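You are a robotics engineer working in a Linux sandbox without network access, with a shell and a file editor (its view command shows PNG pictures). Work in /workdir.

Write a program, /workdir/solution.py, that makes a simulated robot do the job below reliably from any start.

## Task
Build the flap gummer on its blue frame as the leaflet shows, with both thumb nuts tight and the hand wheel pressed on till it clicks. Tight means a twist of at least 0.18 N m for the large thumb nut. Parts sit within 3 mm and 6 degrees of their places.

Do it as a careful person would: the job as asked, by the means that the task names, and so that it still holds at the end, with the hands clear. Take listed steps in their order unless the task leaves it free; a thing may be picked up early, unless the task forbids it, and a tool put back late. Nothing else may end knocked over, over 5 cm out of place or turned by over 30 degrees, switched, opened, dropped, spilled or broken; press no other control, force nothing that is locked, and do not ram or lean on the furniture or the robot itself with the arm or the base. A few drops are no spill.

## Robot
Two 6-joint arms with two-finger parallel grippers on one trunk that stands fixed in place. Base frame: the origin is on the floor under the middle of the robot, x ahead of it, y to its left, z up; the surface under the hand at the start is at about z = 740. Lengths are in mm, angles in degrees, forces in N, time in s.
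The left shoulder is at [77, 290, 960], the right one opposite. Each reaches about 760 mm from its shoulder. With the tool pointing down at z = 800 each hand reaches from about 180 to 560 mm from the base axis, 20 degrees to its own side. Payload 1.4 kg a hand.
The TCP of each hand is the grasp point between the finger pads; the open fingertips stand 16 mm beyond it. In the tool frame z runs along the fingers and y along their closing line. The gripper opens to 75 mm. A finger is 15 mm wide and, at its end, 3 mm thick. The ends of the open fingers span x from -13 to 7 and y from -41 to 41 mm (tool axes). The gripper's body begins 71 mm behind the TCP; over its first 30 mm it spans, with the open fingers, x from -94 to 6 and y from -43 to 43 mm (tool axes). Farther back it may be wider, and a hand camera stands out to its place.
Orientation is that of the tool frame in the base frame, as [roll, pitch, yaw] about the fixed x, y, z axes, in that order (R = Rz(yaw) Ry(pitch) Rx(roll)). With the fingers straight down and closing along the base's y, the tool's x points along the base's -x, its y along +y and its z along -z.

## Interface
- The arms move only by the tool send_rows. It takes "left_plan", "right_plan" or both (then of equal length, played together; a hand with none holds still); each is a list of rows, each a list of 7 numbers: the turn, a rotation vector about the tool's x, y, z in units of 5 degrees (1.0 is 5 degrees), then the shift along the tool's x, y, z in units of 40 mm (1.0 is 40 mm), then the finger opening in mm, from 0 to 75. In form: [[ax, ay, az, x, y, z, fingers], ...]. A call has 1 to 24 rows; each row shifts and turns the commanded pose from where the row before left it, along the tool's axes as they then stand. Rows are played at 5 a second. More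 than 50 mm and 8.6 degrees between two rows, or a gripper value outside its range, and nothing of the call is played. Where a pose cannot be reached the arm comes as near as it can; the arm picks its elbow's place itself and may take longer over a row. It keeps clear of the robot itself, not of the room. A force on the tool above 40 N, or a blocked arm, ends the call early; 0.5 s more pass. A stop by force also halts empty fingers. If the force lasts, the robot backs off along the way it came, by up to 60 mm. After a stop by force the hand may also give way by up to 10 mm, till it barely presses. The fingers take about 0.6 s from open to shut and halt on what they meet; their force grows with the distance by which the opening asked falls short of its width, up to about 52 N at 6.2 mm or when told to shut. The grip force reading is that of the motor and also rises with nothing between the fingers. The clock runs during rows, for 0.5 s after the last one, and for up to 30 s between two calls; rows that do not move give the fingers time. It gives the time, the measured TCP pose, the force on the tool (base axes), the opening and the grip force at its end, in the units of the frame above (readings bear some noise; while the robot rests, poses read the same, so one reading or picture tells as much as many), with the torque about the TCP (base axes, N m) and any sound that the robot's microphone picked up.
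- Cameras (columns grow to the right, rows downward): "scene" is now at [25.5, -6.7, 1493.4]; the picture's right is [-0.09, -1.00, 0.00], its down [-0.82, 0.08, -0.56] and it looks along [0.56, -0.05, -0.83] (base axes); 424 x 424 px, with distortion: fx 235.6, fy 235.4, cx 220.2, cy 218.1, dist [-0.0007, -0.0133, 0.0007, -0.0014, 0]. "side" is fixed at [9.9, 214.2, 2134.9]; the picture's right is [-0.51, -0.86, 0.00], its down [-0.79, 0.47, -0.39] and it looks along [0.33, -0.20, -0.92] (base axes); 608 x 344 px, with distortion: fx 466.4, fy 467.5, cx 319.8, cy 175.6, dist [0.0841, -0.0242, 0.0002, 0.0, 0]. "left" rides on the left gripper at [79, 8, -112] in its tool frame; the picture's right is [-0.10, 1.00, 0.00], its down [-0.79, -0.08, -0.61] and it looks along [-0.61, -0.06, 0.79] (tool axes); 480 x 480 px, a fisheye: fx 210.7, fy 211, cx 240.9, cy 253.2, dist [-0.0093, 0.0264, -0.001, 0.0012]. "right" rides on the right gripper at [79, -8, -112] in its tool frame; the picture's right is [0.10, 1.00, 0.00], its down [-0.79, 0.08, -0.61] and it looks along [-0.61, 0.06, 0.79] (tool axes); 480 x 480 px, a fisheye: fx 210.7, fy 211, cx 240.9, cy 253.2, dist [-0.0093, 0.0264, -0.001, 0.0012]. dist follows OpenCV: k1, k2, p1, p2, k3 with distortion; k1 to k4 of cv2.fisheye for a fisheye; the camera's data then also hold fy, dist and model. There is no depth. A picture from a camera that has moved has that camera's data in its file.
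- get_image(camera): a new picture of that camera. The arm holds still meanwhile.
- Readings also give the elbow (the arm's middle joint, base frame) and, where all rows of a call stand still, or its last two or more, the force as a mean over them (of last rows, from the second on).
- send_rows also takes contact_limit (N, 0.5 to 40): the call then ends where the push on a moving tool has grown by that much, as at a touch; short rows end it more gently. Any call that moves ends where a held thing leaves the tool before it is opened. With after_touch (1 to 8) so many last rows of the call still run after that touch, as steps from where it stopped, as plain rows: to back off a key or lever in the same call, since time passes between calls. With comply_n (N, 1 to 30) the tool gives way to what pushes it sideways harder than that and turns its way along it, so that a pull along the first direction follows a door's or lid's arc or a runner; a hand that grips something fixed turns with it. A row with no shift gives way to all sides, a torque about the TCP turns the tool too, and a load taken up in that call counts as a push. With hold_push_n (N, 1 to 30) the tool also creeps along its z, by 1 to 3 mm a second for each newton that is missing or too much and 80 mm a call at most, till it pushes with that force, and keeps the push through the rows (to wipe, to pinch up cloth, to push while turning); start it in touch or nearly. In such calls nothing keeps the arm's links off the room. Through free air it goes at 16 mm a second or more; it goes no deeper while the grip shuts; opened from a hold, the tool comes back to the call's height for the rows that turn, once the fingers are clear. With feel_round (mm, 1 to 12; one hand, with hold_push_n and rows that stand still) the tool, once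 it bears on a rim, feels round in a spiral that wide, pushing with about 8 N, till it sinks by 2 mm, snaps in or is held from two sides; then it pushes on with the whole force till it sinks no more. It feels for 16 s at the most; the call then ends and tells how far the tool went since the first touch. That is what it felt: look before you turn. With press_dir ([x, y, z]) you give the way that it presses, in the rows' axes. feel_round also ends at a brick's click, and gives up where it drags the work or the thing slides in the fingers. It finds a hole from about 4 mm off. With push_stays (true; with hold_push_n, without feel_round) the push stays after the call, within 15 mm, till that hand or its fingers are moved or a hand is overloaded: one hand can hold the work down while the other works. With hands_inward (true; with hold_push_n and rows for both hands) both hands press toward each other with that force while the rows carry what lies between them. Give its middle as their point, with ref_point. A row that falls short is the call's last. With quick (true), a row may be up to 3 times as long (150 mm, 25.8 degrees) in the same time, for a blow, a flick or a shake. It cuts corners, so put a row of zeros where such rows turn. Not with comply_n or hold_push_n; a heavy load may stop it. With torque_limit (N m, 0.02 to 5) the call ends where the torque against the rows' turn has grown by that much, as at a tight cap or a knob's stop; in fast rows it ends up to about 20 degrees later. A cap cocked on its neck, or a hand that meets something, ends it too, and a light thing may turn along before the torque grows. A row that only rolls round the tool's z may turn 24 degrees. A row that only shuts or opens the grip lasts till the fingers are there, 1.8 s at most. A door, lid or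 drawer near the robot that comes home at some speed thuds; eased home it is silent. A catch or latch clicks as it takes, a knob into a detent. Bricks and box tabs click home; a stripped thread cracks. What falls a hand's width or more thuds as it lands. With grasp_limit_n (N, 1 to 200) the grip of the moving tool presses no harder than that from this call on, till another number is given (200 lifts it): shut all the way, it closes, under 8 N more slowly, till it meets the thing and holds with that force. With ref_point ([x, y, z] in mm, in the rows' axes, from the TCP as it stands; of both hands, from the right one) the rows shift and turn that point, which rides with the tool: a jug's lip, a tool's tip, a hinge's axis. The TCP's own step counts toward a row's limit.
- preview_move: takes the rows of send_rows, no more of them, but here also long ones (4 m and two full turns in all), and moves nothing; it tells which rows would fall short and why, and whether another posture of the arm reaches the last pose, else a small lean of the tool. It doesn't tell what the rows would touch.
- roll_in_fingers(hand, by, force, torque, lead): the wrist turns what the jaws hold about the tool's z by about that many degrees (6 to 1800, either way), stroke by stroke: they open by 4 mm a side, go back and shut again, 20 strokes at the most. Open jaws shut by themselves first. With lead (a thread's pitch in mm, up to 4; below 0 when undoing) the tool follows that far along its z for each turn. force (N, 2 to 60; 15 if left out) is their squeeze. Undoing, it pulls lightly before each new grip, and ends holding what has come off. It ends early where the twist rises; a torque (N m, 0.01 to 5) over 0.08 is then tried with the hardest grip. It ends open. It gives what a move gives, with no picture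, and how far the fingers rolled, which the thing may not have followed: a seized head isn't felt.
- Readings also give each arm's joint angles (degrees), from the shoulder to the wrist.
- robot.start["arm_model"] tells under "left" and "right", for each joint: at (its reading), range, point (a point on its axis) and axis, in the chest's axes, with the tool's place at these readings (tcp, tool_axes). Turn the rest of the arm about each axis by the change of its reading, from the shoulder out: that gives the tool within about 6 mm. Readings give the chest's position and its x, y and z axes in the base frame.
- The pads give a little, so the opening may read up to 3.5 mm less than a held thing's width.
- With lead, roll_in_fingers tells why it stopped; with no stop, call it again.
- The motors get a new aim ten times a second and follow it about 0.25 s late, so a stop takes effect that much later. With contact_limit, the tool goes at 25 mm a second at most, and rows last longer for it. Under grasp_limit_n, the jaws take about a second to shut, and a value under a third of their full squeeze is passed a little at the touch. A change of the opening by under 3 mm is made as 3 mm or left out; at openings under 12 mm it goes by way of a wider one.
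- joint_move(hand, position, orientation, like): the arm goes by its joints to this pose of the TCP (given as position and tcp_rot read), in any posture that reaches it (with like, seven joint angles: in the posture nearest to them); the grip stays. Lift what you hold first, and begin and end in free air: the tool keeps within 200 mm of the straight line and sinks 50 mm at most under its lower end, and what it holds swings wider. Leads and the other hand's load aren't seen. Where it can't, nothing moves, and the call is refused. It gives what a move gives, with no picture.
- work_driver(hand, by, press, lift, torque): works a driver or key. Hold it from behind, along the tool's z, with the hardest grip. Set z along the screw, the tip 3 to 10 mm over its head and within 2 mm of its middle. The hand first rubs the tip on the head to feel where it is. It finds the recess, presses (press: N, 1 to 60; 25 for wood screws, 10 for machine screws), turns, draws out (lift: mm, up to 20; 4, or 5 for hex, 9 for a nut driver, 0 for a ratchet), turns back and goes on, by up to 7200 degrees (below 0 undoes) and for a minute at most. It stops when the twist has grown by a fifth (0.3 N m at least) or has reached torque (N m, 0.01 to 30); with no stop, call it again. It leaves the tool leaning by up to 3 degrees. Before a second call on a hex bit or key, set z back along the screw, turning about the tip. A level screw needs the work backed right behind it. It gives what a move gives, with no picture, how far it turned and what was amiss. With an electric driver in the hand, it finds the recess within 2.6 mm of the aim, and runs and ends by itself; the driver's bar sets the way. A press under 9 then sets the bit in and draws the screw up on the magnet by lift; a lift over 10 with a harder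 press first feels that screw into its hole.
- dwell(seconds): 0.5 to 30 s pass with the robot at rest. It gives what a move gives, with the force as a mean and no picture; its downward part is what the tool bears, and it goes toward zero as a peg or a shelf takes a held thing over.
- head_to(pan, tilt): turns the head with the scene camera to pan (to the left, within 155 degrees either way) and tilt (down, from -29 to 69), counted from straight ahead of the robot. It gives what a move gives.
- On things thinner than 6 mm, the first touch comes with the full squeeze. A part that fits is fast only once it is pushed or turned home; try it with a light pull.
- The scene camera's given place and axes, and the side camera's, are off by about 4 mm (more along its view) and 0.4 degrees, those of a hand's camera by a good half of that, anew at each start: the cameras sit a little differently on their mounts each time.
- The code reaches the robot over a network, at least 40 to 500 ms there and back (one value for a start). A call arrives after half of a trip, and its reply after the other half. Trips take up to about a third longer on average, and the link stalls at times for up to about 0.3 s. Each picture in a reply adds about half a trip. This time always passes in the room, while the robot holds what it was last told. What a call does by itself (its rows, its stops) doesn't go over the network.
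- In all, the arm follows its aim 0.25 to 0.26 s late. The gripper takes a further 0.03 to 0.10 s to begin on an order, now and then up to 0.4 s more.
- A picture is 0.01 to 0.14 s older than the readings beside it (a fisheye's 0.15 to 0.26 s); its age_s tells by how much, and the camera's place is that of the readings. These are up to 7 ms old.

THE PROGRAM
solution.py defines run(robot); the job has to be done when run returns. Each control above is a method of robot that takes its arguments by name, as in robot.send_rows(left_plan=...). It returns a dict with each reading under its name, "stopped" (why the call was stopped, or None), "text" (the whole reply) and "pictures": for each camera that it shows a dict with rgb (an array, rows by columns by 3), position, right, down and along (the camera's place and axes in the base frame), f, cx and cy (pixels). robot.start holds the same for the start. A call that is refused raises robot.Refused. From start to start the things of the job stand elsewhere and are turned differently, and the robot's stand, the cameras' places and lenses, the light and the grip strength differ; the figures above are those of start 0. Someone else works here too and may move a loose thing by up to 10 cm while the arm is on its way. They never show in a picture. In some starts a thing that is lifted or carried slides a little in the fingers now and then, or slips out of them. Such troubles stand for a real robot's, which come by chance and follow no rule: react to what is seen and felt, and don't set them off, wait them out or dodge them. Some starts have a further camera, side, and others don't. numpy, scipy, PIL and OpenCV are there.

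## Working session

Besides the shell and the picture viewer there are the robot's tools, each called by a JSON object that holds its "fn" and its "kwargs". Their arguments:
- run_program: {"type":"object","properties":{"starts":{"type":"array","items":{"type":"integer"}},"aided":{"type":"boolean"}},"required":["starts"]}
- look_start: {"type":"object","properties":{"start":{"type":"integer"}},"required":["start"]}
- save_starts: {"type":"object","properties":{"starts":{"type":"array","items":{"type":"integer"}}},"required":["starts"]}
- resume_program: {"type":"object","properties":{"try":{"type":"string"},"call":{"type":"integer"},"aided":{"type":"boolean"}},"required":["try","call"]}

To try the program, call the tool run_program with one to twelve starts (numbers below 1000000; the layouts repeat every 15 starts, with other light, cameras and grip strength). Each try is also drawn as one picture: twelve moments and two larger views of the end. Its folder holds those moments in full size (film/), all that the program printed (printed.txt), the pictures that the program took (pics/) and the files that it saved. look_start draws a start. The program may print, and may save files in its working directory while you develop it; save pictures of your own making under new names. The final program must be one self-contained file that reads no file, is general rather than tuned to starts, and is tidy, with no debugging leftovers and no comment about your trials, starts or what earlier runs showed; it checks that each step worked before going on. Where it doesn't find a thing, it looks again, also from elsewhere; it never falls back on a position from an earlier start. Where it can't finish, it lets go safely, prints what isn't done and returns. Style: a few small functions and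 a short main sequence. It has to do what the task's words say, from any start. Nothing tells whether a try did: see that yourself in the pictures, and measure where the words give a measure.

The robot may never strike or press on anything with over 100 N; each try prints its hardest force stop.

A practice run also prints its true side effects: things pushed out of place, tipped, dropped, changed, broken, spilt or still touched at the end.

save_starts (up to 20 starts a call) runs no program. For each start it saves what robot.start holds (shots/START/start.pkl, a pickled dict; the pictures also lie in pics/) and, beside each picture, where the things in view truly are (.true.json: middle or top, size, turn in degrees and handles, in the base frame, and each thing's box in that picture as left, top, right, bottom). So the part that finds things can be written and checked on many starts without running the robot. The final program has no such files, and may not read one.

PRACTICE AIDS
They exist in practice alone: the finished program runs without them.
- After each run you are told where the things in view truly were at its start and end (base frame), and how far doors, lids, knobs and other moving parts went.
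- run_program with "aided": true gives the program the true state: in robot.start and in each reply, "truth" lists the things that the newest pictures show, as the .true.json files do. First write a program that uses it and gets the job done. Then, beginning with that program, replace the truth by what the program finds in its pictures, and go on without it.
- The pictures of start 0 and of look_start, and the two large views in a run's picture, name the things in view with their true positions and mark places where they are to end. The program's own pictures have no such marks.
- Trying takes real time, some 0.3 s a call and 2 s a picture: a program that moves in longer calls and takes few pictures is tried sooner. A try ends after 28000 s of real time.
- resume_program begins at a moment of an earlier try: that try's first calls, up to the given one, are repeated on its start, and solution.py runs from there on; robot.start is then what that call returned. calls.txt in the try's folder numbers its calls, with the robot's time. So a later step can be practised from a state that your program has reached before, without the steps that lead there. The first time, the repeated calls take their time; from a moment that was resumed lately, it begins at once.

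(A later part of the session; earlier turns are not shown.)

```bash
cd /workdir; cat dev/ov.sh; cat dev/lg.sh; cat dev/xrun.py
```

```text
#!/bin/bash
# overview of a run's log: ov.sh run [pattern]
N=9999 W=${W:-150} dev/lg.sh $1 | grep -E "${2:-CHECK|PRINT|GAVE|END|PULLED|choose_tow|survey|search|REFUSED|heard|seated False|DONE}" | head -${N:-60}
#!/bin/bash
# compact log view: lg.sh run from to
awk -v a=${2:-0} -v b=${3:-99999} '{n=substr($0,2,4)+0} n>=a&&n<=b' /workdir/runs/$1/log.txt | grep -v -E "identify|! [a-z_]+ stops so far: [^|]*$" | sed -E "s/\('in frame', array\(/@/; s/\)\)//; s/, +/ /g; s/ +/ /g; s/\[ /[/g; s/ \]/]/g; s/-0\. /0 /g; s/\. / /g; s/\.\]/]/g; s/^\[([0-9]+) [0-9.]+\]/\1/" | cut -c1-${W:-170} | head -${N:-70}


# ======== development wrapper: logging, checkpoints, resume
import pickle,os,time,glob,sys,traceback
np.set_printoptions(precision=1,suppress=True,linewidth=200)
START=int(os.getcwd().split('start')[-1].split('_')[0])
class Proxy:
    def __init__(s,robot): s.r,s.start,s.Refused,s.n,s.t=robot,robot.start,robot.Refused,0,robot.start['time']
    def __getattr__(s,name):
        def call(**k):
            if s.t>HARD: raise SystemError('time limit')
            try: r=getattr(s.r,name)(**k)
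            except s.Refused as e: log('   REFUSED',name,e);s.n+=1;raise
            s.n+=1;s.t=r.get('time',s.t)
            extra=[l for l in r['text'].split('\n') if not l.startswith(('time','left_','right_','chest','head','right joints','left joints','left camera','right camera','stops so far')) and name!='get_image']
            if extra: log('   !',name,' | '.join(extra)[:400])
            if r.get('truth') and name=='get_image': s.truth=r['truth']
            dump(('call',s.n,name,{a:b for a,b in k.items()},{a:b for a,b in r.items() if a not in('pictures','truth','text')}))
            return r
        return call
LOG=open('log.txt','w');DUMP=open('dump.pkl','wb');PX=None;GO_ON=False;HARD=3300
def log(*a): _print(f'[{PX.n:4d} {PX.t:6.1f}]',*a,file=LOG,flush=True)
_print=print
def print(*a): log('PRINT',*a)
def dump(x): pickle.dump(x,DUMP);DUMP.flush()
def logged(name,show=lambda r,*a,**k:''):
    f=globals()[name]
    def g(*a,**k):
        t0=time.process_time()
        try: r=f(*a,**k)
        except Trouble as e: log(name,'TROUBLE',e);raise
        t0=time.process_time()-t0
        log(name,show(r,*a,**k),f'cpu{t0:.0f}' if t0>5 else '');return r
    globals()[name]=g
NM={'gummer frame':'frame','bearing block':'block','brass gumming roller':'brass roller','red pressure roller':'red roller','paste trough':'trough','wiper bar':'wiper','feed table':'table','guide fence':'fence','cap plate':'cap','rubber buffer':'buffer','large thumb nut':'nut','hand wheel':'wheel'}
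def true_rel(kind,where):
    T=getattr(PX,'truth',None)
    if not isinstance(T,list): return ''
    F=[t for t in T if NM.get(t['name'])=='frame'];c=[t for t in T if NM.get(t['name'])==kind and norm(t['centre']-where[:3,3])<50]
    if not F or not c: return ''
    t=min(c,key=lambda t:norm(t['centre']-where[:3,3]));p=carry(inv(on_bench(*F[0]['centre'][:2],F[0]['yaw'])@shift(0,-.85)),t['centre'])[0]
    return f"TRUE {p[:2]} foot {t['foot_top_z'][0]-740:.0f} tilt {t['tilt']}"
_track=track
def track(work,view,thing,spread,reach=0,guess=None):
    before=thing.pose;f=_track(work,view,thing,spread,reach,guess);h=view.hand
    rel=inv(work.frame.pose)@f.pose
    log('   fit',thing.kind,'%.2f'%f.share,'moved',difference(before,f.pose),('in frame',np.r_[rotvec(alike(thing.kind,rel,np.eye(4))),rel[:3,3]]) if thing.on else 'z %.1f'%(f.pose[2,3]-740),true_rel(thing.kind,f.pose) if thing.on else '')
    dump(('fit',PX.n,h.name,view.joints,h.gap,h.offsets,h.mount,thing.kind,before,f.pose,f.share,np.array(spread),[(t.kind,t.pose) for t in work.besides(thing)]));return f
_look=Hand.look
def look(h):
    v=_look(h);dump(('look',PX.n,h.name,v.joints,h.gap,h.offsets,h.mount));return v
Hand.look=look
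_settle=Hand.settle
def settle(h,goal,place,spread,dip=False,tries=6):
    n=PX.n;_settle(h,goal,place,spread,dip,tries);here=carry(h.pose@inv(goal),place)[0];e=np.r_[rotvec(goal@inv(h.pose)),place-here]
    if dip: J=h.slopes(h.joints,here)[1];e=e-J*e[5]/J[5]
    log('   settle',PX.n-n,'calls, left',e)
Hand.settle=settle
_dip=Hand.dip
def dip(h,place,depth):
    z=h.pose[2,3];_dip(h,place,depth);log('   dip %.1f went %.1f'%(depth,z-h.pose[2,3]),'F',h.reply[h.name+'_force'])
Hand.dip=dip
_grip=Hand.grip
def grip(h,o,s=FIRM): _grip(h,o,s);log('   grip %.0f/%.0f'%(o,s),'->',h.gap,h.reply[h.name+'_grip_force'],'z %.1f'%(h.pose[2,3]-740),'F',h.reply[h.name+'_force'])
Hand.grip=grip
_glide=Hand.glide
def glide(h,path,*a):
    _glide(h,path,*a)
    if h.lead.any(): log('   push lead',h.lead,'short',path[-1]-h.joints,'off',difference(h.tool_at(path[-1]),h.pose),'gap',h.gap,'F',h.reply[h.name+'_force'],h.reply[h.name+'_wrist_torque']) if not(h.held and h.held.kind=='wheel') else log('   rub',W.in_frame(h.held),'F',h.reply[h.name+'_force']@W.frame.pose[:3,:3])
Hand.glide=glide
def yawof(p): return np.r_[p[:2,3],np.degrees(np.arctan2(p[1,0],p[0,0]))].round()
def showleg(l): return f"{l.hand.name[0]} w{l.grasp.width} t{np.degrees(np.arccos(-l.grasp.tool[2,2])):.0f} c{l.grasp.cost:.0f} {l.source[:2,3].round()}>{l.target[:2,3].round()} q{l.hand.joints_for(l.target@l.grasp.tool).round()}"
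logged('plan',lambda r,w,p,*a:f'{p.kind} {r[0]:.1f} '+' || '.join(map(showleg,r[1])))
logged('lower',lambda r,h,g,*a:f'off {difference(g,h.pose)}')
logged('choose_tow',lambda r,w:f'{yawof(r.path[0])} > {yawof(r.path[-1])} n {len(r.strokes)} cost {r.cost:.0f} way {[p.kind for p in in_the_way(w,r.path)]}')
_pull=pull
def pull(w,pin,path):
    h,t=tow_hold(w,pin,path) or (None,None)
    if h: log('PULL',h.name,'pin',pin[:3,3],'by',((path[-1]-path[0])@pin)[:2,3],'z',t[:3,2]*57,'y',t[:3,1]*57,'q',h.joints_for(t))
    _pull(w,pin,path);log('PULLED',yawof(path[0]),'want',yawof(path[-1]),'got',yawof(w.frame.pose),'pin off',((w.frame.pose-path[-1])@pin)[:2,3])
_along=along_sight
def along_sight(part,eye,rise): log('   along sight %.1f'%rise);_along(part,eye,rise)
_twist=twist
def twist(h,tools):
    r=_twist(h,tools);log('   twist %.2f'%r,'arc',5*len(tools)-5,'short',h.joints_for(tools[-1])-h.joints,'T',[round(x,2) for x in h.reply[h.name+'_wrist_torque']],'gap',h.gap,h.reply[h.name+'_grip_force']);return r
logged('identify',lambda r,t,k,p,*a:f'{k} {p[:2].round()} {r[0]:.2f}')
def things_(r,w,*a):
    dump(('world',PX.n,[(t.kind,t.pose,t.on is w.frame) for t in w.things],w.bench.__dict__,[(h.offsets,h.mount) for h in w.hands]))
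    return f'{len(w.things)} missing {[k for k in KINDS if missing(w.things,k)]} offsets {w.hands[0].offsets} {w.hands[1].offsets}'
logged('survey',things_);logged('search',things_)
for n_ in('set_down','mount','enter','drag','take_pin','recover','press_on','screw_on','draw_nearer','feel_height'): logged(n_)
for n_ in('see_mounted','pick','sink','thread','tighten','push_home'): logged(n_,lambda r,*a:r)
def checkpoint(work,tag):
    r=[h.robot for h in work.hands]
    state=dict(hands=[{k:v for k,v in h.__dict__.items() if k not in('held','reply','robot')} for h in work.hands],tag=tag,n=PX.n,bench=work.bench and work.bench.__dict__,
               things=[(t.kind,t.local,None if t.on is None else 'frame' if t.on is work.frame else t.on.name) for t in work.things],
               more={k:v for k,v in work.__dict__.items() if k not in('hands','things','frame','bench')})
    import gzip;pickle.dump(state,gzip.open(f'/workdir/data/ck/{START}_{PX.t:.1f}.pkl','wb',1));log('CHECKPOINT',tag)
def restore(robot):
    import gzip;st=pickle.load(gzip.open(max((f for f in glob.glob(f'/workdir/data/ck/{START}_*.pkl') if -.1<PX.t-float(f.split('_')[-1][:-4])<.9),key=os.path.getmtime),'rb'))
    w=Work.__new__(Work);w.hands=[];w.things=[];w.mishaps=[];w.lost=[];w.tours=1;w.__dict__.update(st['more']);PX.n=st['n'];w.bench=Bench.__new__(Bench);w.bench.__dict__=st['bench']
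    for d in st['hands']:
        h=Hand.__new__(Hand);h.__dict__.update(d);h.robot=robot;h.held=None;h.reply=robot.start;w.hands.append(h)
    for k,local,on in st['things']:
        t=Thing(k,local);w.things.append(t);w.frame=w.things[0]
        if on: t.on=w.frame if on=='frame' else w.hands[on=='right']
        if on and on!='frame': t.on.held=t
    return w,st['tag']
def begin(robot):
    global PX
    PX=Proxy(robot)
    if PX.t>0: return restore(PX)
    return Work(PX),None
def stages(robot,steps,limit=1e9):
    """steps: list of 'survey','frame' or indices of STEPS"""
    global W
    work,tag=begin(robot);W=work;todo=steps[steps.index(tag):] if tag is not None else steps
    try:
        for step in todo:
            if PX.t>limit: break
            if step!='survey': checkpoint(work,step)
            if step=='survey': take_stock(work,'brass roller')
            elif step=='frame': bring_frame(work)
            elif callable(globals().get(step)): globals()[step](work)
            else:
                try: deliver(work,*STEPS[step])
                except (Trouble,Unfinished) as e:
                    if not GO_ON: raise
                    log('GAVE UP',step,e);_print('GAVE UP',step,e)
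        else: checkpoint(work,'end');log('ALL DONE')
    except Exception as e: log('END',traceback.format_exc()[-600:] if not isinstance(e,(Trouble,Unfinished)) else e);_print('END',repr(e)[:200])
    return work
```

```bash
cd /workdir && for s in 45 46 48 50 51; do echo "== $s"; N=60 W=130 dev/ov.sh 023_start$s "CHECK|PRINT|GAVE|END|REFUSED|heard|DONE"; done
```

```text
== 45
87 CHECKPOINT frame
151 PRINT Trying again since the trough is not where it was.
177 CHECKPOINT 0
213 CHECKPOINT 1
235 CHECKPOINT 2
239 PRINT Trying again since the trough is not where it was.
288 CHECKPOINT 3
317 CHECKPOINT 4
320 PRINT Trying again since the wiper is not where it was.
390 CHECKPOINT 5
442 CHECKPOINT 6
468 CHECKPOINT 7
501 CHECKPOINT 8
590 CHECKPOINT 9
649 CHECKPOINT 10
696 CHECKPOINT 11
750 PRINT Trying again since the buffer is not in the fingers as it was.
794 CHECKPOINT 12
945 CHECKPOINT 13
956 PRINT Trying again since the nut is not where it was.
1080 PRINT Trying again since the nut does not go on its stud.
1216 CHECKPOINT 14
1262 END ^^^^^^^
== 46
84 CHECKPOINT frame
280 PRINT Trying again since the wheel is not where it was.
311 CHECKPOINT 0
344 CHECKPOINT 1
372 CHECKPOINT 2
422 CHECKPOINT 3
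460 CHECKPOINT 4
496 CHECKPOINT 5
523 CHECKPOINT 6
552 CHECKPOINT 7
583 CHECKPOINT 8
631 CHECKPOINT 9
690 CHECKPOINT 10
741 CHECKPOINT 11
774 CHECKPOINT 12
892 PRINT Trying again since the nut does not go on its stud.
918 PRINT Trying again since the fingers did not get the nut.
936 PRINT Trying again since the fingers did not get the nut.
1096 CHECKPOINT 13
1112 PRINT Trying again since the fingers did not get the nut.
1297 END File "solution.py" line 2068 in g
== 48
111 CHECKPOINT frame
142 ! send_rows heard: thud | stopped in row 7 (left hand): the held thing left the tool; the commanded pose is now the measured o
143 PRINT Trying again since the left arm was stopped: stopped in row 7 (left hand): the held thing left the tool; the commanded p
323 CHECKPOINT 0
356 CHECKPOINT 1
390 CHECKPOINT 2
428 CHECKPOINT 3
464 CHECKPOINT 4
495 CHECKPOINT 5
520 CHECKPOINT 6
543 PRINT Trying again since the block is not where it was.
600 CHECKPOINT 7
635 CHECKPOINT 8
685 CHECKPOINT 9
735 CHECKPOINT 10
764 CHECKPOINT 11
814 CHECKPOINT 12
954 CHECKPOINT 13
1233 END ^^^^^^^
== 50
105 CHECKPOINT frame
215 CHECKPOINT 0
243 CHECKPOINT 1
279 CHECKPOINT 2
318 CHECKPOINT 3
350 CHECKPOINT 4
381 CHECKPOINT 5
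416 CHECKPOINT 6
459 CHECKPOINT 7
494 CHECKPOINT 8
536 CHECKPOINT 9
654 PRINT Trying again since the cap does not sit at its place.
702 CHECKPOINT 10
732 CHECKPOINT 11
735 PRINT Trying again since the buffer is not where it was.
748 PRINT Trying again since the buffer is not where it was.
797 CHECKPOINT 12
926 CHECKPOINT 13
926 GAVE UP 13 the nut cannot be brought to its place
926 CHECKPOINT 14
959 ! send_rows heard: snap
962 CHECKPOINT 15
985 PRINT Trying again since something is in the way of the table.
1023 PRINT Trying again since the table is not where it was.
1092 CHECKPOINT 16
1202 PRINT Trying again since the fence does not go in.
1203 END ^^^^^^^
== 51
84 CHECKPOINT frame
240 CHECKPOINT 0
270 CHECKPOINT 1
300 CHECKPOINT 2
357 CHECKPOINT 3
386 CHECKPOINT 4
470 CHECKPOINT 5
492 CHECKPOINT 6
539 CHECKPOINT 7
572 CHECKPOINT 8
616 CHECKPOINT 9
645 CHECKPOINT 10
672 CHECKPOINT 11
696 CHECKPOINT 12
866 CHECKPOINT 13
873 PRINT Trying again since the nut is not where it was.
1025 CHECKPOINT 14
1115 ! send_rows heard: snap
1118 CHECKPOINT 15
1157 CHECKPOINT 16
1209 CHECKPOINT 17
1243 CHECKPOINT end
1243 ALL DONE
```

```bash
cd /workdir && for s in 55 56 58 64 57; do echo "== $s"; N=60 W=130 dev/ov.sh 023_start$s "CHECK|PRINT|GAVE|END|REFUSED|heard|DONE" | sed 's/CHECKPOINT/CK/; s/PRINT Trying again since//' | tr '\n' ';'; echo; done
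```

```text
== 55
87 CK frame;95  the buffer is not where it was.;243 CK 0;273 CK 1;300 CK 2;345 CK 3;387 CK 4;466  the wiper does not go in.;582  the wiper does not go in.;692  the left arm was stopped: stopped in row 23 (left hand): the force on the tool passed its limit at 40;855  the wiper does not go in.;945  the left arm was stopped: stopped in row 20 (left hand): the force on the tool passed its limit at 40;965  the fingers did not get the wiper.;1079  the wiper does not go in.;1090 GAVE UP 4 the wiper could not be fitted;1090 CK 5;1113 CK 6;1144 CK 7;1175 CK 8;1214 END ^^^^^^^^^^^^;
== 56
128 CK frame;274 CK 0;302 CK 1;324 CK 2;366 CK 3;400 CK 4;435 CK 5;469 CK 6;591 CK 7;624 CK 8;672 CK 9;726 CK 10;802  the buffer does not go in.;888 CK 11;913 CK 12;1111 CK 13;1296 CK 14;1327 END ^^^^^^^;
== 58
84 CK frame;347 CK 0;373 CK 1;385  the left arm was stopped: stopped in row 8 (left hand): the held thing left the tool; the commanded p;419 CK 2;454  the right arm was stopped: stopped in row 4 (right hand): the force on the tool passed its limit at 4;504 CK 3;518 ! send_rows heard: thud | stopped in row 7 (left hand): the held thing left the tool; the commanded pose is now the measured o;519  the left arm was stopped: stopped in row 7 (left hand): the held thing left the tool; the commanded p;622  the brass roller does not go in.;671 CK 4;711 CK 5;740 CK 6;765 CK 7;790 CK 8;873 CK 9;904 CK 10;931 CK 11;963 CK 12;1083 CK 13;1090  the nut is not where it was.;1112  the right arm was stopped: stopped in row 7 (right hand): the held thing left the tool; the commande;1132  the right arm was stopped: stopped in row 7 (right hand): the held thing left the tool; the commande;1152  the right arm was stopped: stopped in row 8 (right hand): the held thing left the tool; the commande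;1214 END py" line 1255 in travel;
== 64
88 CK frame;204 CK 0;230 CK 1;255 CK 2;292  the trough is not where it was.;370 CK 3;409 CK 4;469 CK 5;492 CK 6;514 CK 7;549 CK 8;594 CK 9;633 CK 10;661 CK 11;691 CK 12;810 CK 13;941 CK 14;976 ! send_rows heard: snap;979 CK 15;1019 END ^^^^^^^;
== 57
87 CK frame;295 CK 0;326 CK 1;359 CK 2;402 CK 3;437 CK 4;473 CK 5;518 CK 6;550 CK 7;577 CK 8;622 CK 9;729 CK 10;755 CK 11;785 CK 12;854  the nut does not go on its stud.;1077 END ^^^^^^^;
```

```bash
cd /workdir && cat src/a_geometry.py src/b_things.py src/d_arm.py
```

```text
"""Builds the flap gummer with two soft arms, guided by the hand cameras. Lengths in mm, angles in degrees."""
import collections
import contextlib
import functools
import itertools

import cv2
import numpy as np
from scipy.optimize import least_squares
from scipy.spatial import ConvexHull
from scipy.spatial.transform import Rotation

BENCH = 740.0
FIRM = 200
DOWN = np.diag([-1.0, 1, -1])
UP = np.array([0.0, 0, 1])


class Trouble(Exception):
    """A step did not work out, but may be tried again."""


class Unfinished(Exception):
    """The job cannot be finished."""


# ---------------------------------------------------------------- geometry

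def turn(vector):
    return Rotation.from_rotvec(np.array(vector, float), degrees=True).as_matrix()


def rotvec(rotation):
    return Rotation.from_matrix(rotation[..., :3, :3]).as_rotvec(degrees=True)


def about(axis, angle):
    return turn(np.multiply.outer(angle, np.eye(3)["xyz".index(axis)]))


def pose(rotation=np.eye(3), place=(0, 0, 0)):
    out = np.zeros(np.broadcast_shapes(np.shape(rotation)[:-2], np.shape(place)[:-1]) + (4, 4))
    out[..., :3, :3], out[..., :3, 3], out[..., 3, 3] = rotation, place, 1
    return out


def shift(x=0, y=0, z=0):
    return pose(place=(x, y, z))


def on_bench(x, y, yaw):
    return pose(about("z", yaw), np.stack(np.broadcast_arrays(x, y, BENCH), -1))


def nudge(six):
    """The pose for a rotation vector and a shift."""
    return pose(turn(six[:3]), six[3:])


def difference(a, b):
    """The rotation vector and shift, in a's axes, that lead from a to b."""
    step = inv(a) @ b
    return np.concatenate([rotvec(step), step[..., :3, 3]], -1)


def carry(where, points):
    return np.asarray(points) @ np.swapaxes(where[..., :3, :3], -1, -2) + where[..., None, :3, 3]


def unit(vector):
    return vector / (norm(vector)[..., None] + 1e-12)


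def norm(vector):
    return np.sqrt(np.einsum("...i,...i", vector, vector))


def line(a, b, step=12.0):
    """Poses on the straight way from a to b, without a."""
    six = difference(a, b)
    count = int(max(norm(six[3:]) / step, norm(six[:3]) / 4)) + 1
    return [a @ nudge(six * (i + 1) / count) for i in range(count)]


inv = np.linalg.inv



# ---------------------------------------------------------------- the kit

# count: how many there are. rest: the height of the shape's origin when it lies ready. level, colour: where in the
# shape it is sought, and what shows there. period: the turn after which it looks the same (0: round). weight: in N.
# grips: the usual one first. gates: the heights in the frame at which it enters a fit. squeeze: the grip's force.
Kind = collections.namedtuple("Kind", "count rest level colour period weight grips gates squeeze", defaults=(0, (), (), FIRM))
# The axis that the fingers close along, the width there, the height of the pads, the lowest level for the fingertips,
# how far along the part they may be from its middle, and where across it they close.
Grip = collections.namedtuple("Grip", "axis width height lowest reach across", defaults=(0, 0))
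KINDS = {
    "frame": Kind(1, 0, 21.8, "blue", 360),
    "block": Kind(4, 0, 15, "bronze", 180, .8, [Grip("x", 20.6, 24, 1), Grip("y", 26.6, 24, 1)], [106]),
    "trough": Kind(1, 0, 22.8, "steel", 180, 1, [Grip("y", 50, 14, 6, 60), Grip("x", 2.5, 18, 13, 0, 75)], [110, 78, 28]),
    "brass roller": Kind(1, 25, 0, "brass", 360, 5.3, [Grip("y", 34, -2, -12, 20)], [114, 81]),
    "wiper": Kind(1, 0, 6.6, "yellow", 360, 1.5, [Grip("y", 8.2, 15, 13, 40)], [103, 59]),
    "red roller": Kind(1, 25, 0, "red", 180, 1.5, [Grip("y", 27.8, -1, -12, 40)], [114]),
    "cap": Kind(2, 0, 8.4, "steel", 180, .6, [Grip("y", 57.8, 4, 0), Grip("x", 22, 4, 0, 18)], [137, 120]),
    "buffer": Kind(2, 0, 9.3, "black", 0, 0, [Grip("y", 18, 4, 0)], [137], 11),
    "nut": Kind(2, 0, 12.1, "brass", 0, .4, [Grip("y", 25, 6, 0)], [137]),
    "wheel": Kind(1, 0, 23, "black", 0, .5, [Grip("y", 54, 19, 2)]),
    "table": Kind(1, 14, 5.8, "cream", 180, .7, [Grip("y", 56, 3, -1, 66)], [83.6]),
    "fence": Kind(2, 0, 15.6, "orange", 180, .2, [Grip("y", 51.6, 6, 0), Grip("x", 14, 6, 0, 16)], [83.6]),
}
# Parts so small that a picture does not tell how far away they are.
SMALL = ("cap", "buffer", "nut", "fence")
# How the parts may come to lie after a fall, as turns of their shapes.
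FALLS = {"block": [(90, 0, 0), (0, 90, 0), (180, 0, 0)], "fence": [(0, 90, 0)], "buffer": [(90, 0, 0)], "nut": [(90, 0, 0)],
         "wheel": [(40, 0, 0), (180, 0, 0)], "table": [(0, 0, 0)], "brass roller": [(0, 0, 0)], "red roller": [(0, 0, 0)]}
# The leaflet's steps: each part with its seat in the frame's axes.
STEPS = [
    *[("block", shift(s * 90, 15.4, 45.5)) for s in BOTH],
    ("trough", shift(0, 15.4, 23)),
    ("brass roller", shift(0, 15.4, 54.5)),
    ("wiper", shift(0, 53.3, 48.5)),
    *[("block", shift(s * 90, 15.4, 76.5)) for s in BOTH],
    ("red roller", shift(0, 15.4, 85.5)),
    *[("cap", shift(s * 90, 15.4, 108.5)) for s in BOTH],
    *[("buffer", shift(s * 90, 35.4, 117.2)) for s in BOTH],
    *[("nut", shift(s * 90, 35.4, 127)) for s in BOTH],
    ("wheel", pose(about("y", 90), (106, 15.4, 54.5))),
    ("table", shift(0, -37.1, 64)),
    *[("fence", shift(s * 66, -37.1, 69.8)) for s in BOTH],
]


class Thing:
    """A thing on the bench, or one that rides on a hand or on the frame."""

    def __init__(self, kind, where):
        self.kind, self.shape, self.on, self.local = kind, SHAPES[kind], None, where

    @property
    def pose(self):
        return self.on.pose @ self.local if self.on else self.local

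    @property
    def place(self):
        return self.pose[:3, 3]

    @property
    def corners(self):
        return carry(self.pose, self.shape.corners)

    def put(self, where, on=None):
        self.on, self.local = on, inv(on.pose) @ where if on else where


@functools.lru_cache
def symmetries(kind):
    """The turns that leave a part as it was."""
    period = KINDS[kind].period or 15
    rolls = np.arange(0, 360, 15) if "roller" in kind else [0]
    return pose(about("z", np.arange(0, 360, period))[:, None] @ about("x", rolls)).reshape(-1, 4, 4)


def alike(kind, where, wanted):
    """Of the poses that are as good as where, the one that is turned most like wanted."""
    poses = where @ symmetries(kind)
    return poses[(poses * wanted)[:, :3, :3].sum((1, 2)).argmax()]


def stances(kind):
    """The ways a thing may rest on the bench; in the first it lies ready."""
    shape, fallen = SHAPES[kind], [turn(fall) for fall in FALLS.get(kind, ())]
    return [shift(z=KINDS[kind].rest), *[pose(r, [*-r[:2] @ shape.middle, -(shape.corners @ r[2]).min()]) for r in fallen]]


def levelled(kind, where):
    """The pose of a thing that rests on the bench, nearest to a measured one."""
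    ways = (np.array(stances(kind))[:, None] @ symmetries(kind)).reshape(-1, 4, 4)
    flat = where @ inv(ways)
    yaws = np.degrees(np.arctan2(flat[:, 1, 0] - flat[:, 0, 1], flat[:, 0, 0] + flat[:, 1, 1]))
    poses = on_bench(0, 0, yaws) @ ways
    poses[:, :2, 3] = where[:2, 3]
    return poses[norm(difference(where, poses)).argmin()]


# ---------------------------------------------------------------- arms

LOWEST = np.array([-145, -88, -72, -178, -80, -118.0])
HIGHEST = np.array([145, 118, 85, -2, 80, 118.0])
UPPER_ARM, FOREARM, WRIST, TOOL = np.array([(0, 0, 264), (245, 0, 60), (0, 0, -74), (-44, 0, -166.3)])
# For each joint: its stiffness in N mm a degree, the middle and half the width of the band of aims in which friction
# holds it, by how much it scatters in a small step, and by how many rows it trails the shoulder.
STIFFNESS = np.array([1400, 1400, 1400, 175, 175, 175])
SAG, SLACK = np.array([0, -.3, -.15, 0, 0, 0]), np.array([.33, 1.5, .85, 1.1, 1.1, .8])
SCATTER, LAG = np.array([.07, .25, .25, .14, .1, .12]), np.array([0, 0, 0, .6, .6, .6])


def links(side, joints):
    """The poses of elbow, wrist and tool for the joint angles of the left (side 1) or right (-1) arm."""
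    swing, shoulder, elbow, pitch, roll, spin = np.moveaxis(joints, -1, 0)
    elbow = (shift(60, 300 * side, 960) @ pose(about("z", swing)) @ pose(about("y", shoulder), (20, 0, 0))
             @ pose(about("y", elbow), UPPER_ARM))
    wrist = elbow @ pose(about("y", pitch), FOREARM)
    return elbow, wrist, wrist @ pose(about("x", roll) @ about("z", spin), WRIST) @ pose(DOWN, TOOL)


def inverse(side, tool):
    """The joint angles for one or many poses of the tool; out of reach, the elbow's goes beyond its range."""
    rotation = tool[..., :3, :3] @ DOWN
    x, y, z = np.moveaxis(tool[..., :3, 3] - rotation @ TOOL - [60, 300 * side, 960], -1, 0)
    swing = np.arctan2(y, x)
    cos, sin = np.cos(swing)[..., None], np.sin(swing)[..., None]
    ahead, aside = cos * rotation[..., 0, :] + sin * rotation[..., 1, :], cos * rotation[..., 1, :] - sin * rotation[..., 0, :]
    pitch = np.arctan2(ahead[..., 2], rotation[..., 2, 2])
    x, z, upper, fore = np.hypot(x, y) - 20 + 74 * np.sin(pitch), z + 74 * np.cos(pitch), norm(UPPER_ARM), norm(FOREARM)
    bend = np.arccos(np.clip((x * x + z * z - upper ** 2 - fore ** 2) / (2 * upper * fore), -1, 1))
    shoulder = np.arctan2(x, z) - np.arctan2(fore * np.sin(bend), upper + fore * np.cos(bend))
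    elbow = bend - np.arctan2(FOREARM[0], FOREARM[2])
    return np.degrees(np.stack([swing, shoulder, elbow, pitch - shoulder - elbow, -np.arcsin(aside[..., 2].clip(-1, 1)),
                                np.arctan2(aside[..., 0], aside[..., 1])], -1))


class Hand:
    """One arm with its gripper and camera. It is steered by its joint angles, which are soft and stick."""

    def __init__(self, robot, name):
        self.robot, self.name, self.side = robot, name, 1 if name == "left" else -1
        self.shoulder = np.array([60, 300 * self.side, 960])
        self.offsets, self.sag, self.slack = np.zeros(6), SAG, SLACK
        self.lead, self.opening, self.squeeze, self.held, self.heard = np.zeros(6), 75.0, FIRM, None, ""
        self.read(robot.start)
        self.aim = self.joints
        camera = robot.start["pictures"][name]
        axes = turn(rotvec(np.transpose([camera["right"], camera["down"], camera["along"]])))
        self.mount = inv(self.pose) @ pose(axes, camera["position"])

    def read(self, reply):
        name, side = self.name, self.side
        rough = np.delete(reply[name + "_joint angles"], 2) * [-side, 1, 1, 1, side, side] - [0, 0, 90, 90, 90 * side, 0]
        rotation = Rotation.from_euler("xyz", reply[name + "_tcp_rot"], degrees=True).as_matrix()
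        self.joints = np.clip(inverse(side, pose(rotation, reply[name + "_position"])), rough - .1, rough + .1)
        self.gap, self.reply = reply[name + "_width"], reply
        self.heard += "".join(row for row in reply["text"].splitlines() if "heard" in row)

    def tool_at(self, joints):
        return links(self.side, joints + self.offsets)[2]

    @property
    def pose(self):
        return self.tool_at(self.joints)

    @property
    def eye(self):
        return (self.pose @ self.mount)[:3, 3]

    @property
    def gripping(self):
        return self.gap > 1.2 and self.reply[self.name + "_grip_force"] > 4

    def joints_for(self, tool):
        return inverse(self.side, tool) - self.offsets

    def margin(self, tool, which=slice(6)):
        """How far the joints stay from the ends of their ranges at these poses; the elbow's counts less."""
        joints = self.joints_for(tool)
        return (np.minimum(joints - LOWEST, HIGHEST - joints) * [1, 1, .5, 1, 1, 1])[..., which].min(-1)

    def nearest(self, tool):
        """The joint angles for a pose, which is leant outward as far as the reach demands."""
        axis = unit(np.cross(tool[:3, 3] - self.shoulder, UP))
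        leant = pose(turn(np.outer(np.arange(0, 60, .5), axis)) @ tool[:3, :3], tool[:3, 3])
        return np.clip(self.joints_for(leant[np.minimum(self.margin(leant, slice(1, 4)), 1).argmax()]), LOWEST, HIGHEST)

    def hull(self, joints, gap):
        """Points on fingers, gripper and forearm."""
        elbow, wrist, tool = links(self.side, joints + self.offsets)
        under = [(x, y, z) for x, z in ((40, -35), (100, 15), (160, 25), (220, 20)) for y in (-25, 25)]
        motors = [(x, y, z) for x in (-95, -30, 35) for y in (-30, 30) for z in (-105, -30)]
        gripper = np.vstack([finger_points(round(gap)), HOUSING])
        return np.concatenate([carry(tool, gripper), carry(elbow, under), carry(wrist, motors)], -2)

    def slopes(self, joints, place):
        """How the tool turns, and how a place on it shifts, for a degree of each joint."""
        tools = self.tool_at(joints + np.eye(7, 6, -1) / 100)
        marks = tools @ inv(tools[0]) @ shift(*place)
        return difference(marks[0], marks[1:]) * 100

    def look(self):
        return View(self.robot.get_image(camera=self.name)["pictures"][self.name], self)

    def jump(self, joints):
        """Goes by the joints; afterwards the aim is known for certain."""
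        goal = links(self.side, joints)[2]
        angles = Rotation.from_matrix(goal[:3, :3]).as_euler("xyz", degrees=True)
        with contextlib.suppress(self.robot.Refused):
            self.read(self.robot.joint_move(hand=self.name, position=goal[:3, 3].tolist(), orientation=angles.tolist()))
        self.aim = joints

    def rows(self, aims):
        """The rows that lead the aim through these joint angles."""
        rows = []
        for aim in np.clip(aims, LOWEST, HIGHEST):
            for count in itertools.count(1):
                poses = links(self.side, np.linspace(self.aim, aim, count + 1))[2]
                steps = difference(poses[:-1], poses[1:])
                if norm(steps[:, :3]).max() < 8.4 and norm(steps[:, 3:]).max() < 48:
                    break
            rows += [[*step.tolist(), float(self.opening)] for step in steps / [5, 5, 5, 40, 40, 40]]
            self.aim = aim
        return rows

    def play(self, aims, again=True):
        rows = self.rows(aims)
        for first in range(0, len(rows), 24):
            self.read(self.robot.send_rows(grasp_limit_n=self.squeeze, **{self.name + "_plan": rows[first:first + 24]}))
            if self.reply["stopped"] or "out of reach" in self.reply["text"]:
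                reason = self.reply["stopped"] or "out of reach"
                self.jump(self.joints)
                if again and "left the tool" in reason and (self.gripping or not self.held):
                    return self.play(aims[norm(np.array(aims) - self.aim).argmin():], False)
                raise Trouble(f"the {self.name} arm was stopped: {reason}")

    def give(self, joints, place, force, torque=(0, 0, 0)):
        """By how much the joints give way when the tool exerts a force at a place, and a torque in N mm."""
        slopes = self.slopes(joints, place)
        return (np.degrees(slopes[:, 3:]) @ force + slopes[:, :3] @ torque) / STIFFNESS

    def bias(self, joints):
        """By how much the aim has to lead the joints to bear the arm and what it holds, and to push as intended."""
        if not self.held:
            return self.sag + self.lead
        place = (self.tool_at(joints) @ self.held.local)[:3, 3]
        return self.sag + self.lead + self.give(joints, place, UP * KINDS[self.held.kind].weight)

    def follow(self, path, free=True):
        """Drags the joints through these angles, then lets them rest in the middle of their friction. In free air,
        what they fall short by corrects the idea of that friction."""
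        aims, start, stuck, way = [], self.joints, self.joints, np.zeros(6)
        for goal, speed in zip(path, np.gradient([start, *path, path[-1]], axis=0)[1:]):
            moving = np.abs(goal - stuck) > .08
            way, stuck = np.where(moving, np.sign(goal - stuck), way), np.where(moving, goal, stuck)
            rest = stuck + self.bias(stuck)
            aims.append(rest + way * self.slack + LAG * speed)
        self.play([*aims, *[rest + way * self.slack] * 2, rest])
        if free:
            short = np.clip(way * (stuck - self.joints), -.8, .8)
            short = np.where(np.abs(self.joints - start) < .1, np.maximum(short, .3 * SLACK * np.abs(way)), short)
            self.slack = np.clip(self.slack + .4 * short, .7 * SLACK, 1.8 * SLACK)
            self.sag = np.clip(self.sag + .3 * short * way, SAG - SLACK, SAG + SLACK)

    def glide(self, path, pace=1.0, free=True):
        """Follows a path of joint angles with a soft start and stop; pace 1 is about 170 mm a second."""
        path = np.vstack([self.joints, *path])
        tools = self.tool_at(path)
        steps = difference(tools[:-1], tools[1:])
        gone = np.cumsum([0, *np.maximum(norm(steps[:, :3]) / 6.5, norm(steps[:, 3:]) / 34) + 1e-6]) / pace
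        count = int(gone[-1] + min(4, 1 + 2 * gone[-1]))
        speeds = np.minimum(np.minimum(np.arange(count), np.arange(count)[::-1]) + .7, 3.5)
        times = np.cumsum(speeds) / speeds.sum() * gone[-1]
        self.follow(np.transpose([np.interp(times, gone, angles) for angles in path.T]), free)

    def way(self, start, goal):
        return [self.nearest(tool) for tool in line(start, goal)]

    def move(self, goal, pace=1.0, free=True):
        self.glide(self.way(self.pose, goal), pace, free)

    def grip(self, opening, squeeze=FIRM):
        rows, self.opening, self.squeeze = 3 + int(abs(opening - self.gap) / 25), opening, squeeze
        self.play([self.joints + self.bias(self.joints)] * rows)
        for _ in range(3):
            if opening == 0 and self.reply[self.name + "_grip_force"] < .6 * min(squeeze, 40):
                self.play([self.aim] * 4)

    def settle(self, goal, place, spread, dip=False, tries=6):
        """Brings the tool to a pose with as few joints as will do. spread: the turns and the shifts at a place
        that are tolerable. With dip the shoulder stays, so that the goal is reached later by that joint alone."""
        for _ in range(tries):
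            here = carry(self.pose @ inv(goal), place)[0]
            error = np.r_[rotvec(goal @ inv(self.pose)), place - here] / spread
            slopes, choices = self.slopes(self.joints, here) / spread, []
            for moved in itertools.product((0, 1), (1,) if dip else (0, 1), *[(0, 1)] * 4):
                step = np.linalg.lstsq(slopes.T * moved, error, rcond=None)[0]
                noise = SCATTER * norm(slopes) * moved * [1, not dip, 1, 1, 1, 1]
                choices.append((norm(error - step @ slopes) ** 2 + noise @ noise + .2 * sum(moved), step))
            step = min(choices, key=lambda choice: choice[0])[1] * [1, not dip, 1, 1, 1, 1]
            if np.abs(step).max() < .08 or choices[0][0] < 1.2:
                return
            self.follow([self.joints + step + np.sign(step.round(3)) * .05])

    def dip(self, place, depth):
        """Lowers a place on the tool by the shoulder alone, which keeps the other joints' errors out of it."""
        angle = -depth / self.slopes(self.joints, place)[1, 5]
        self.glide([self.joints + np.eye(6)[1] * angle], .1, False)
```

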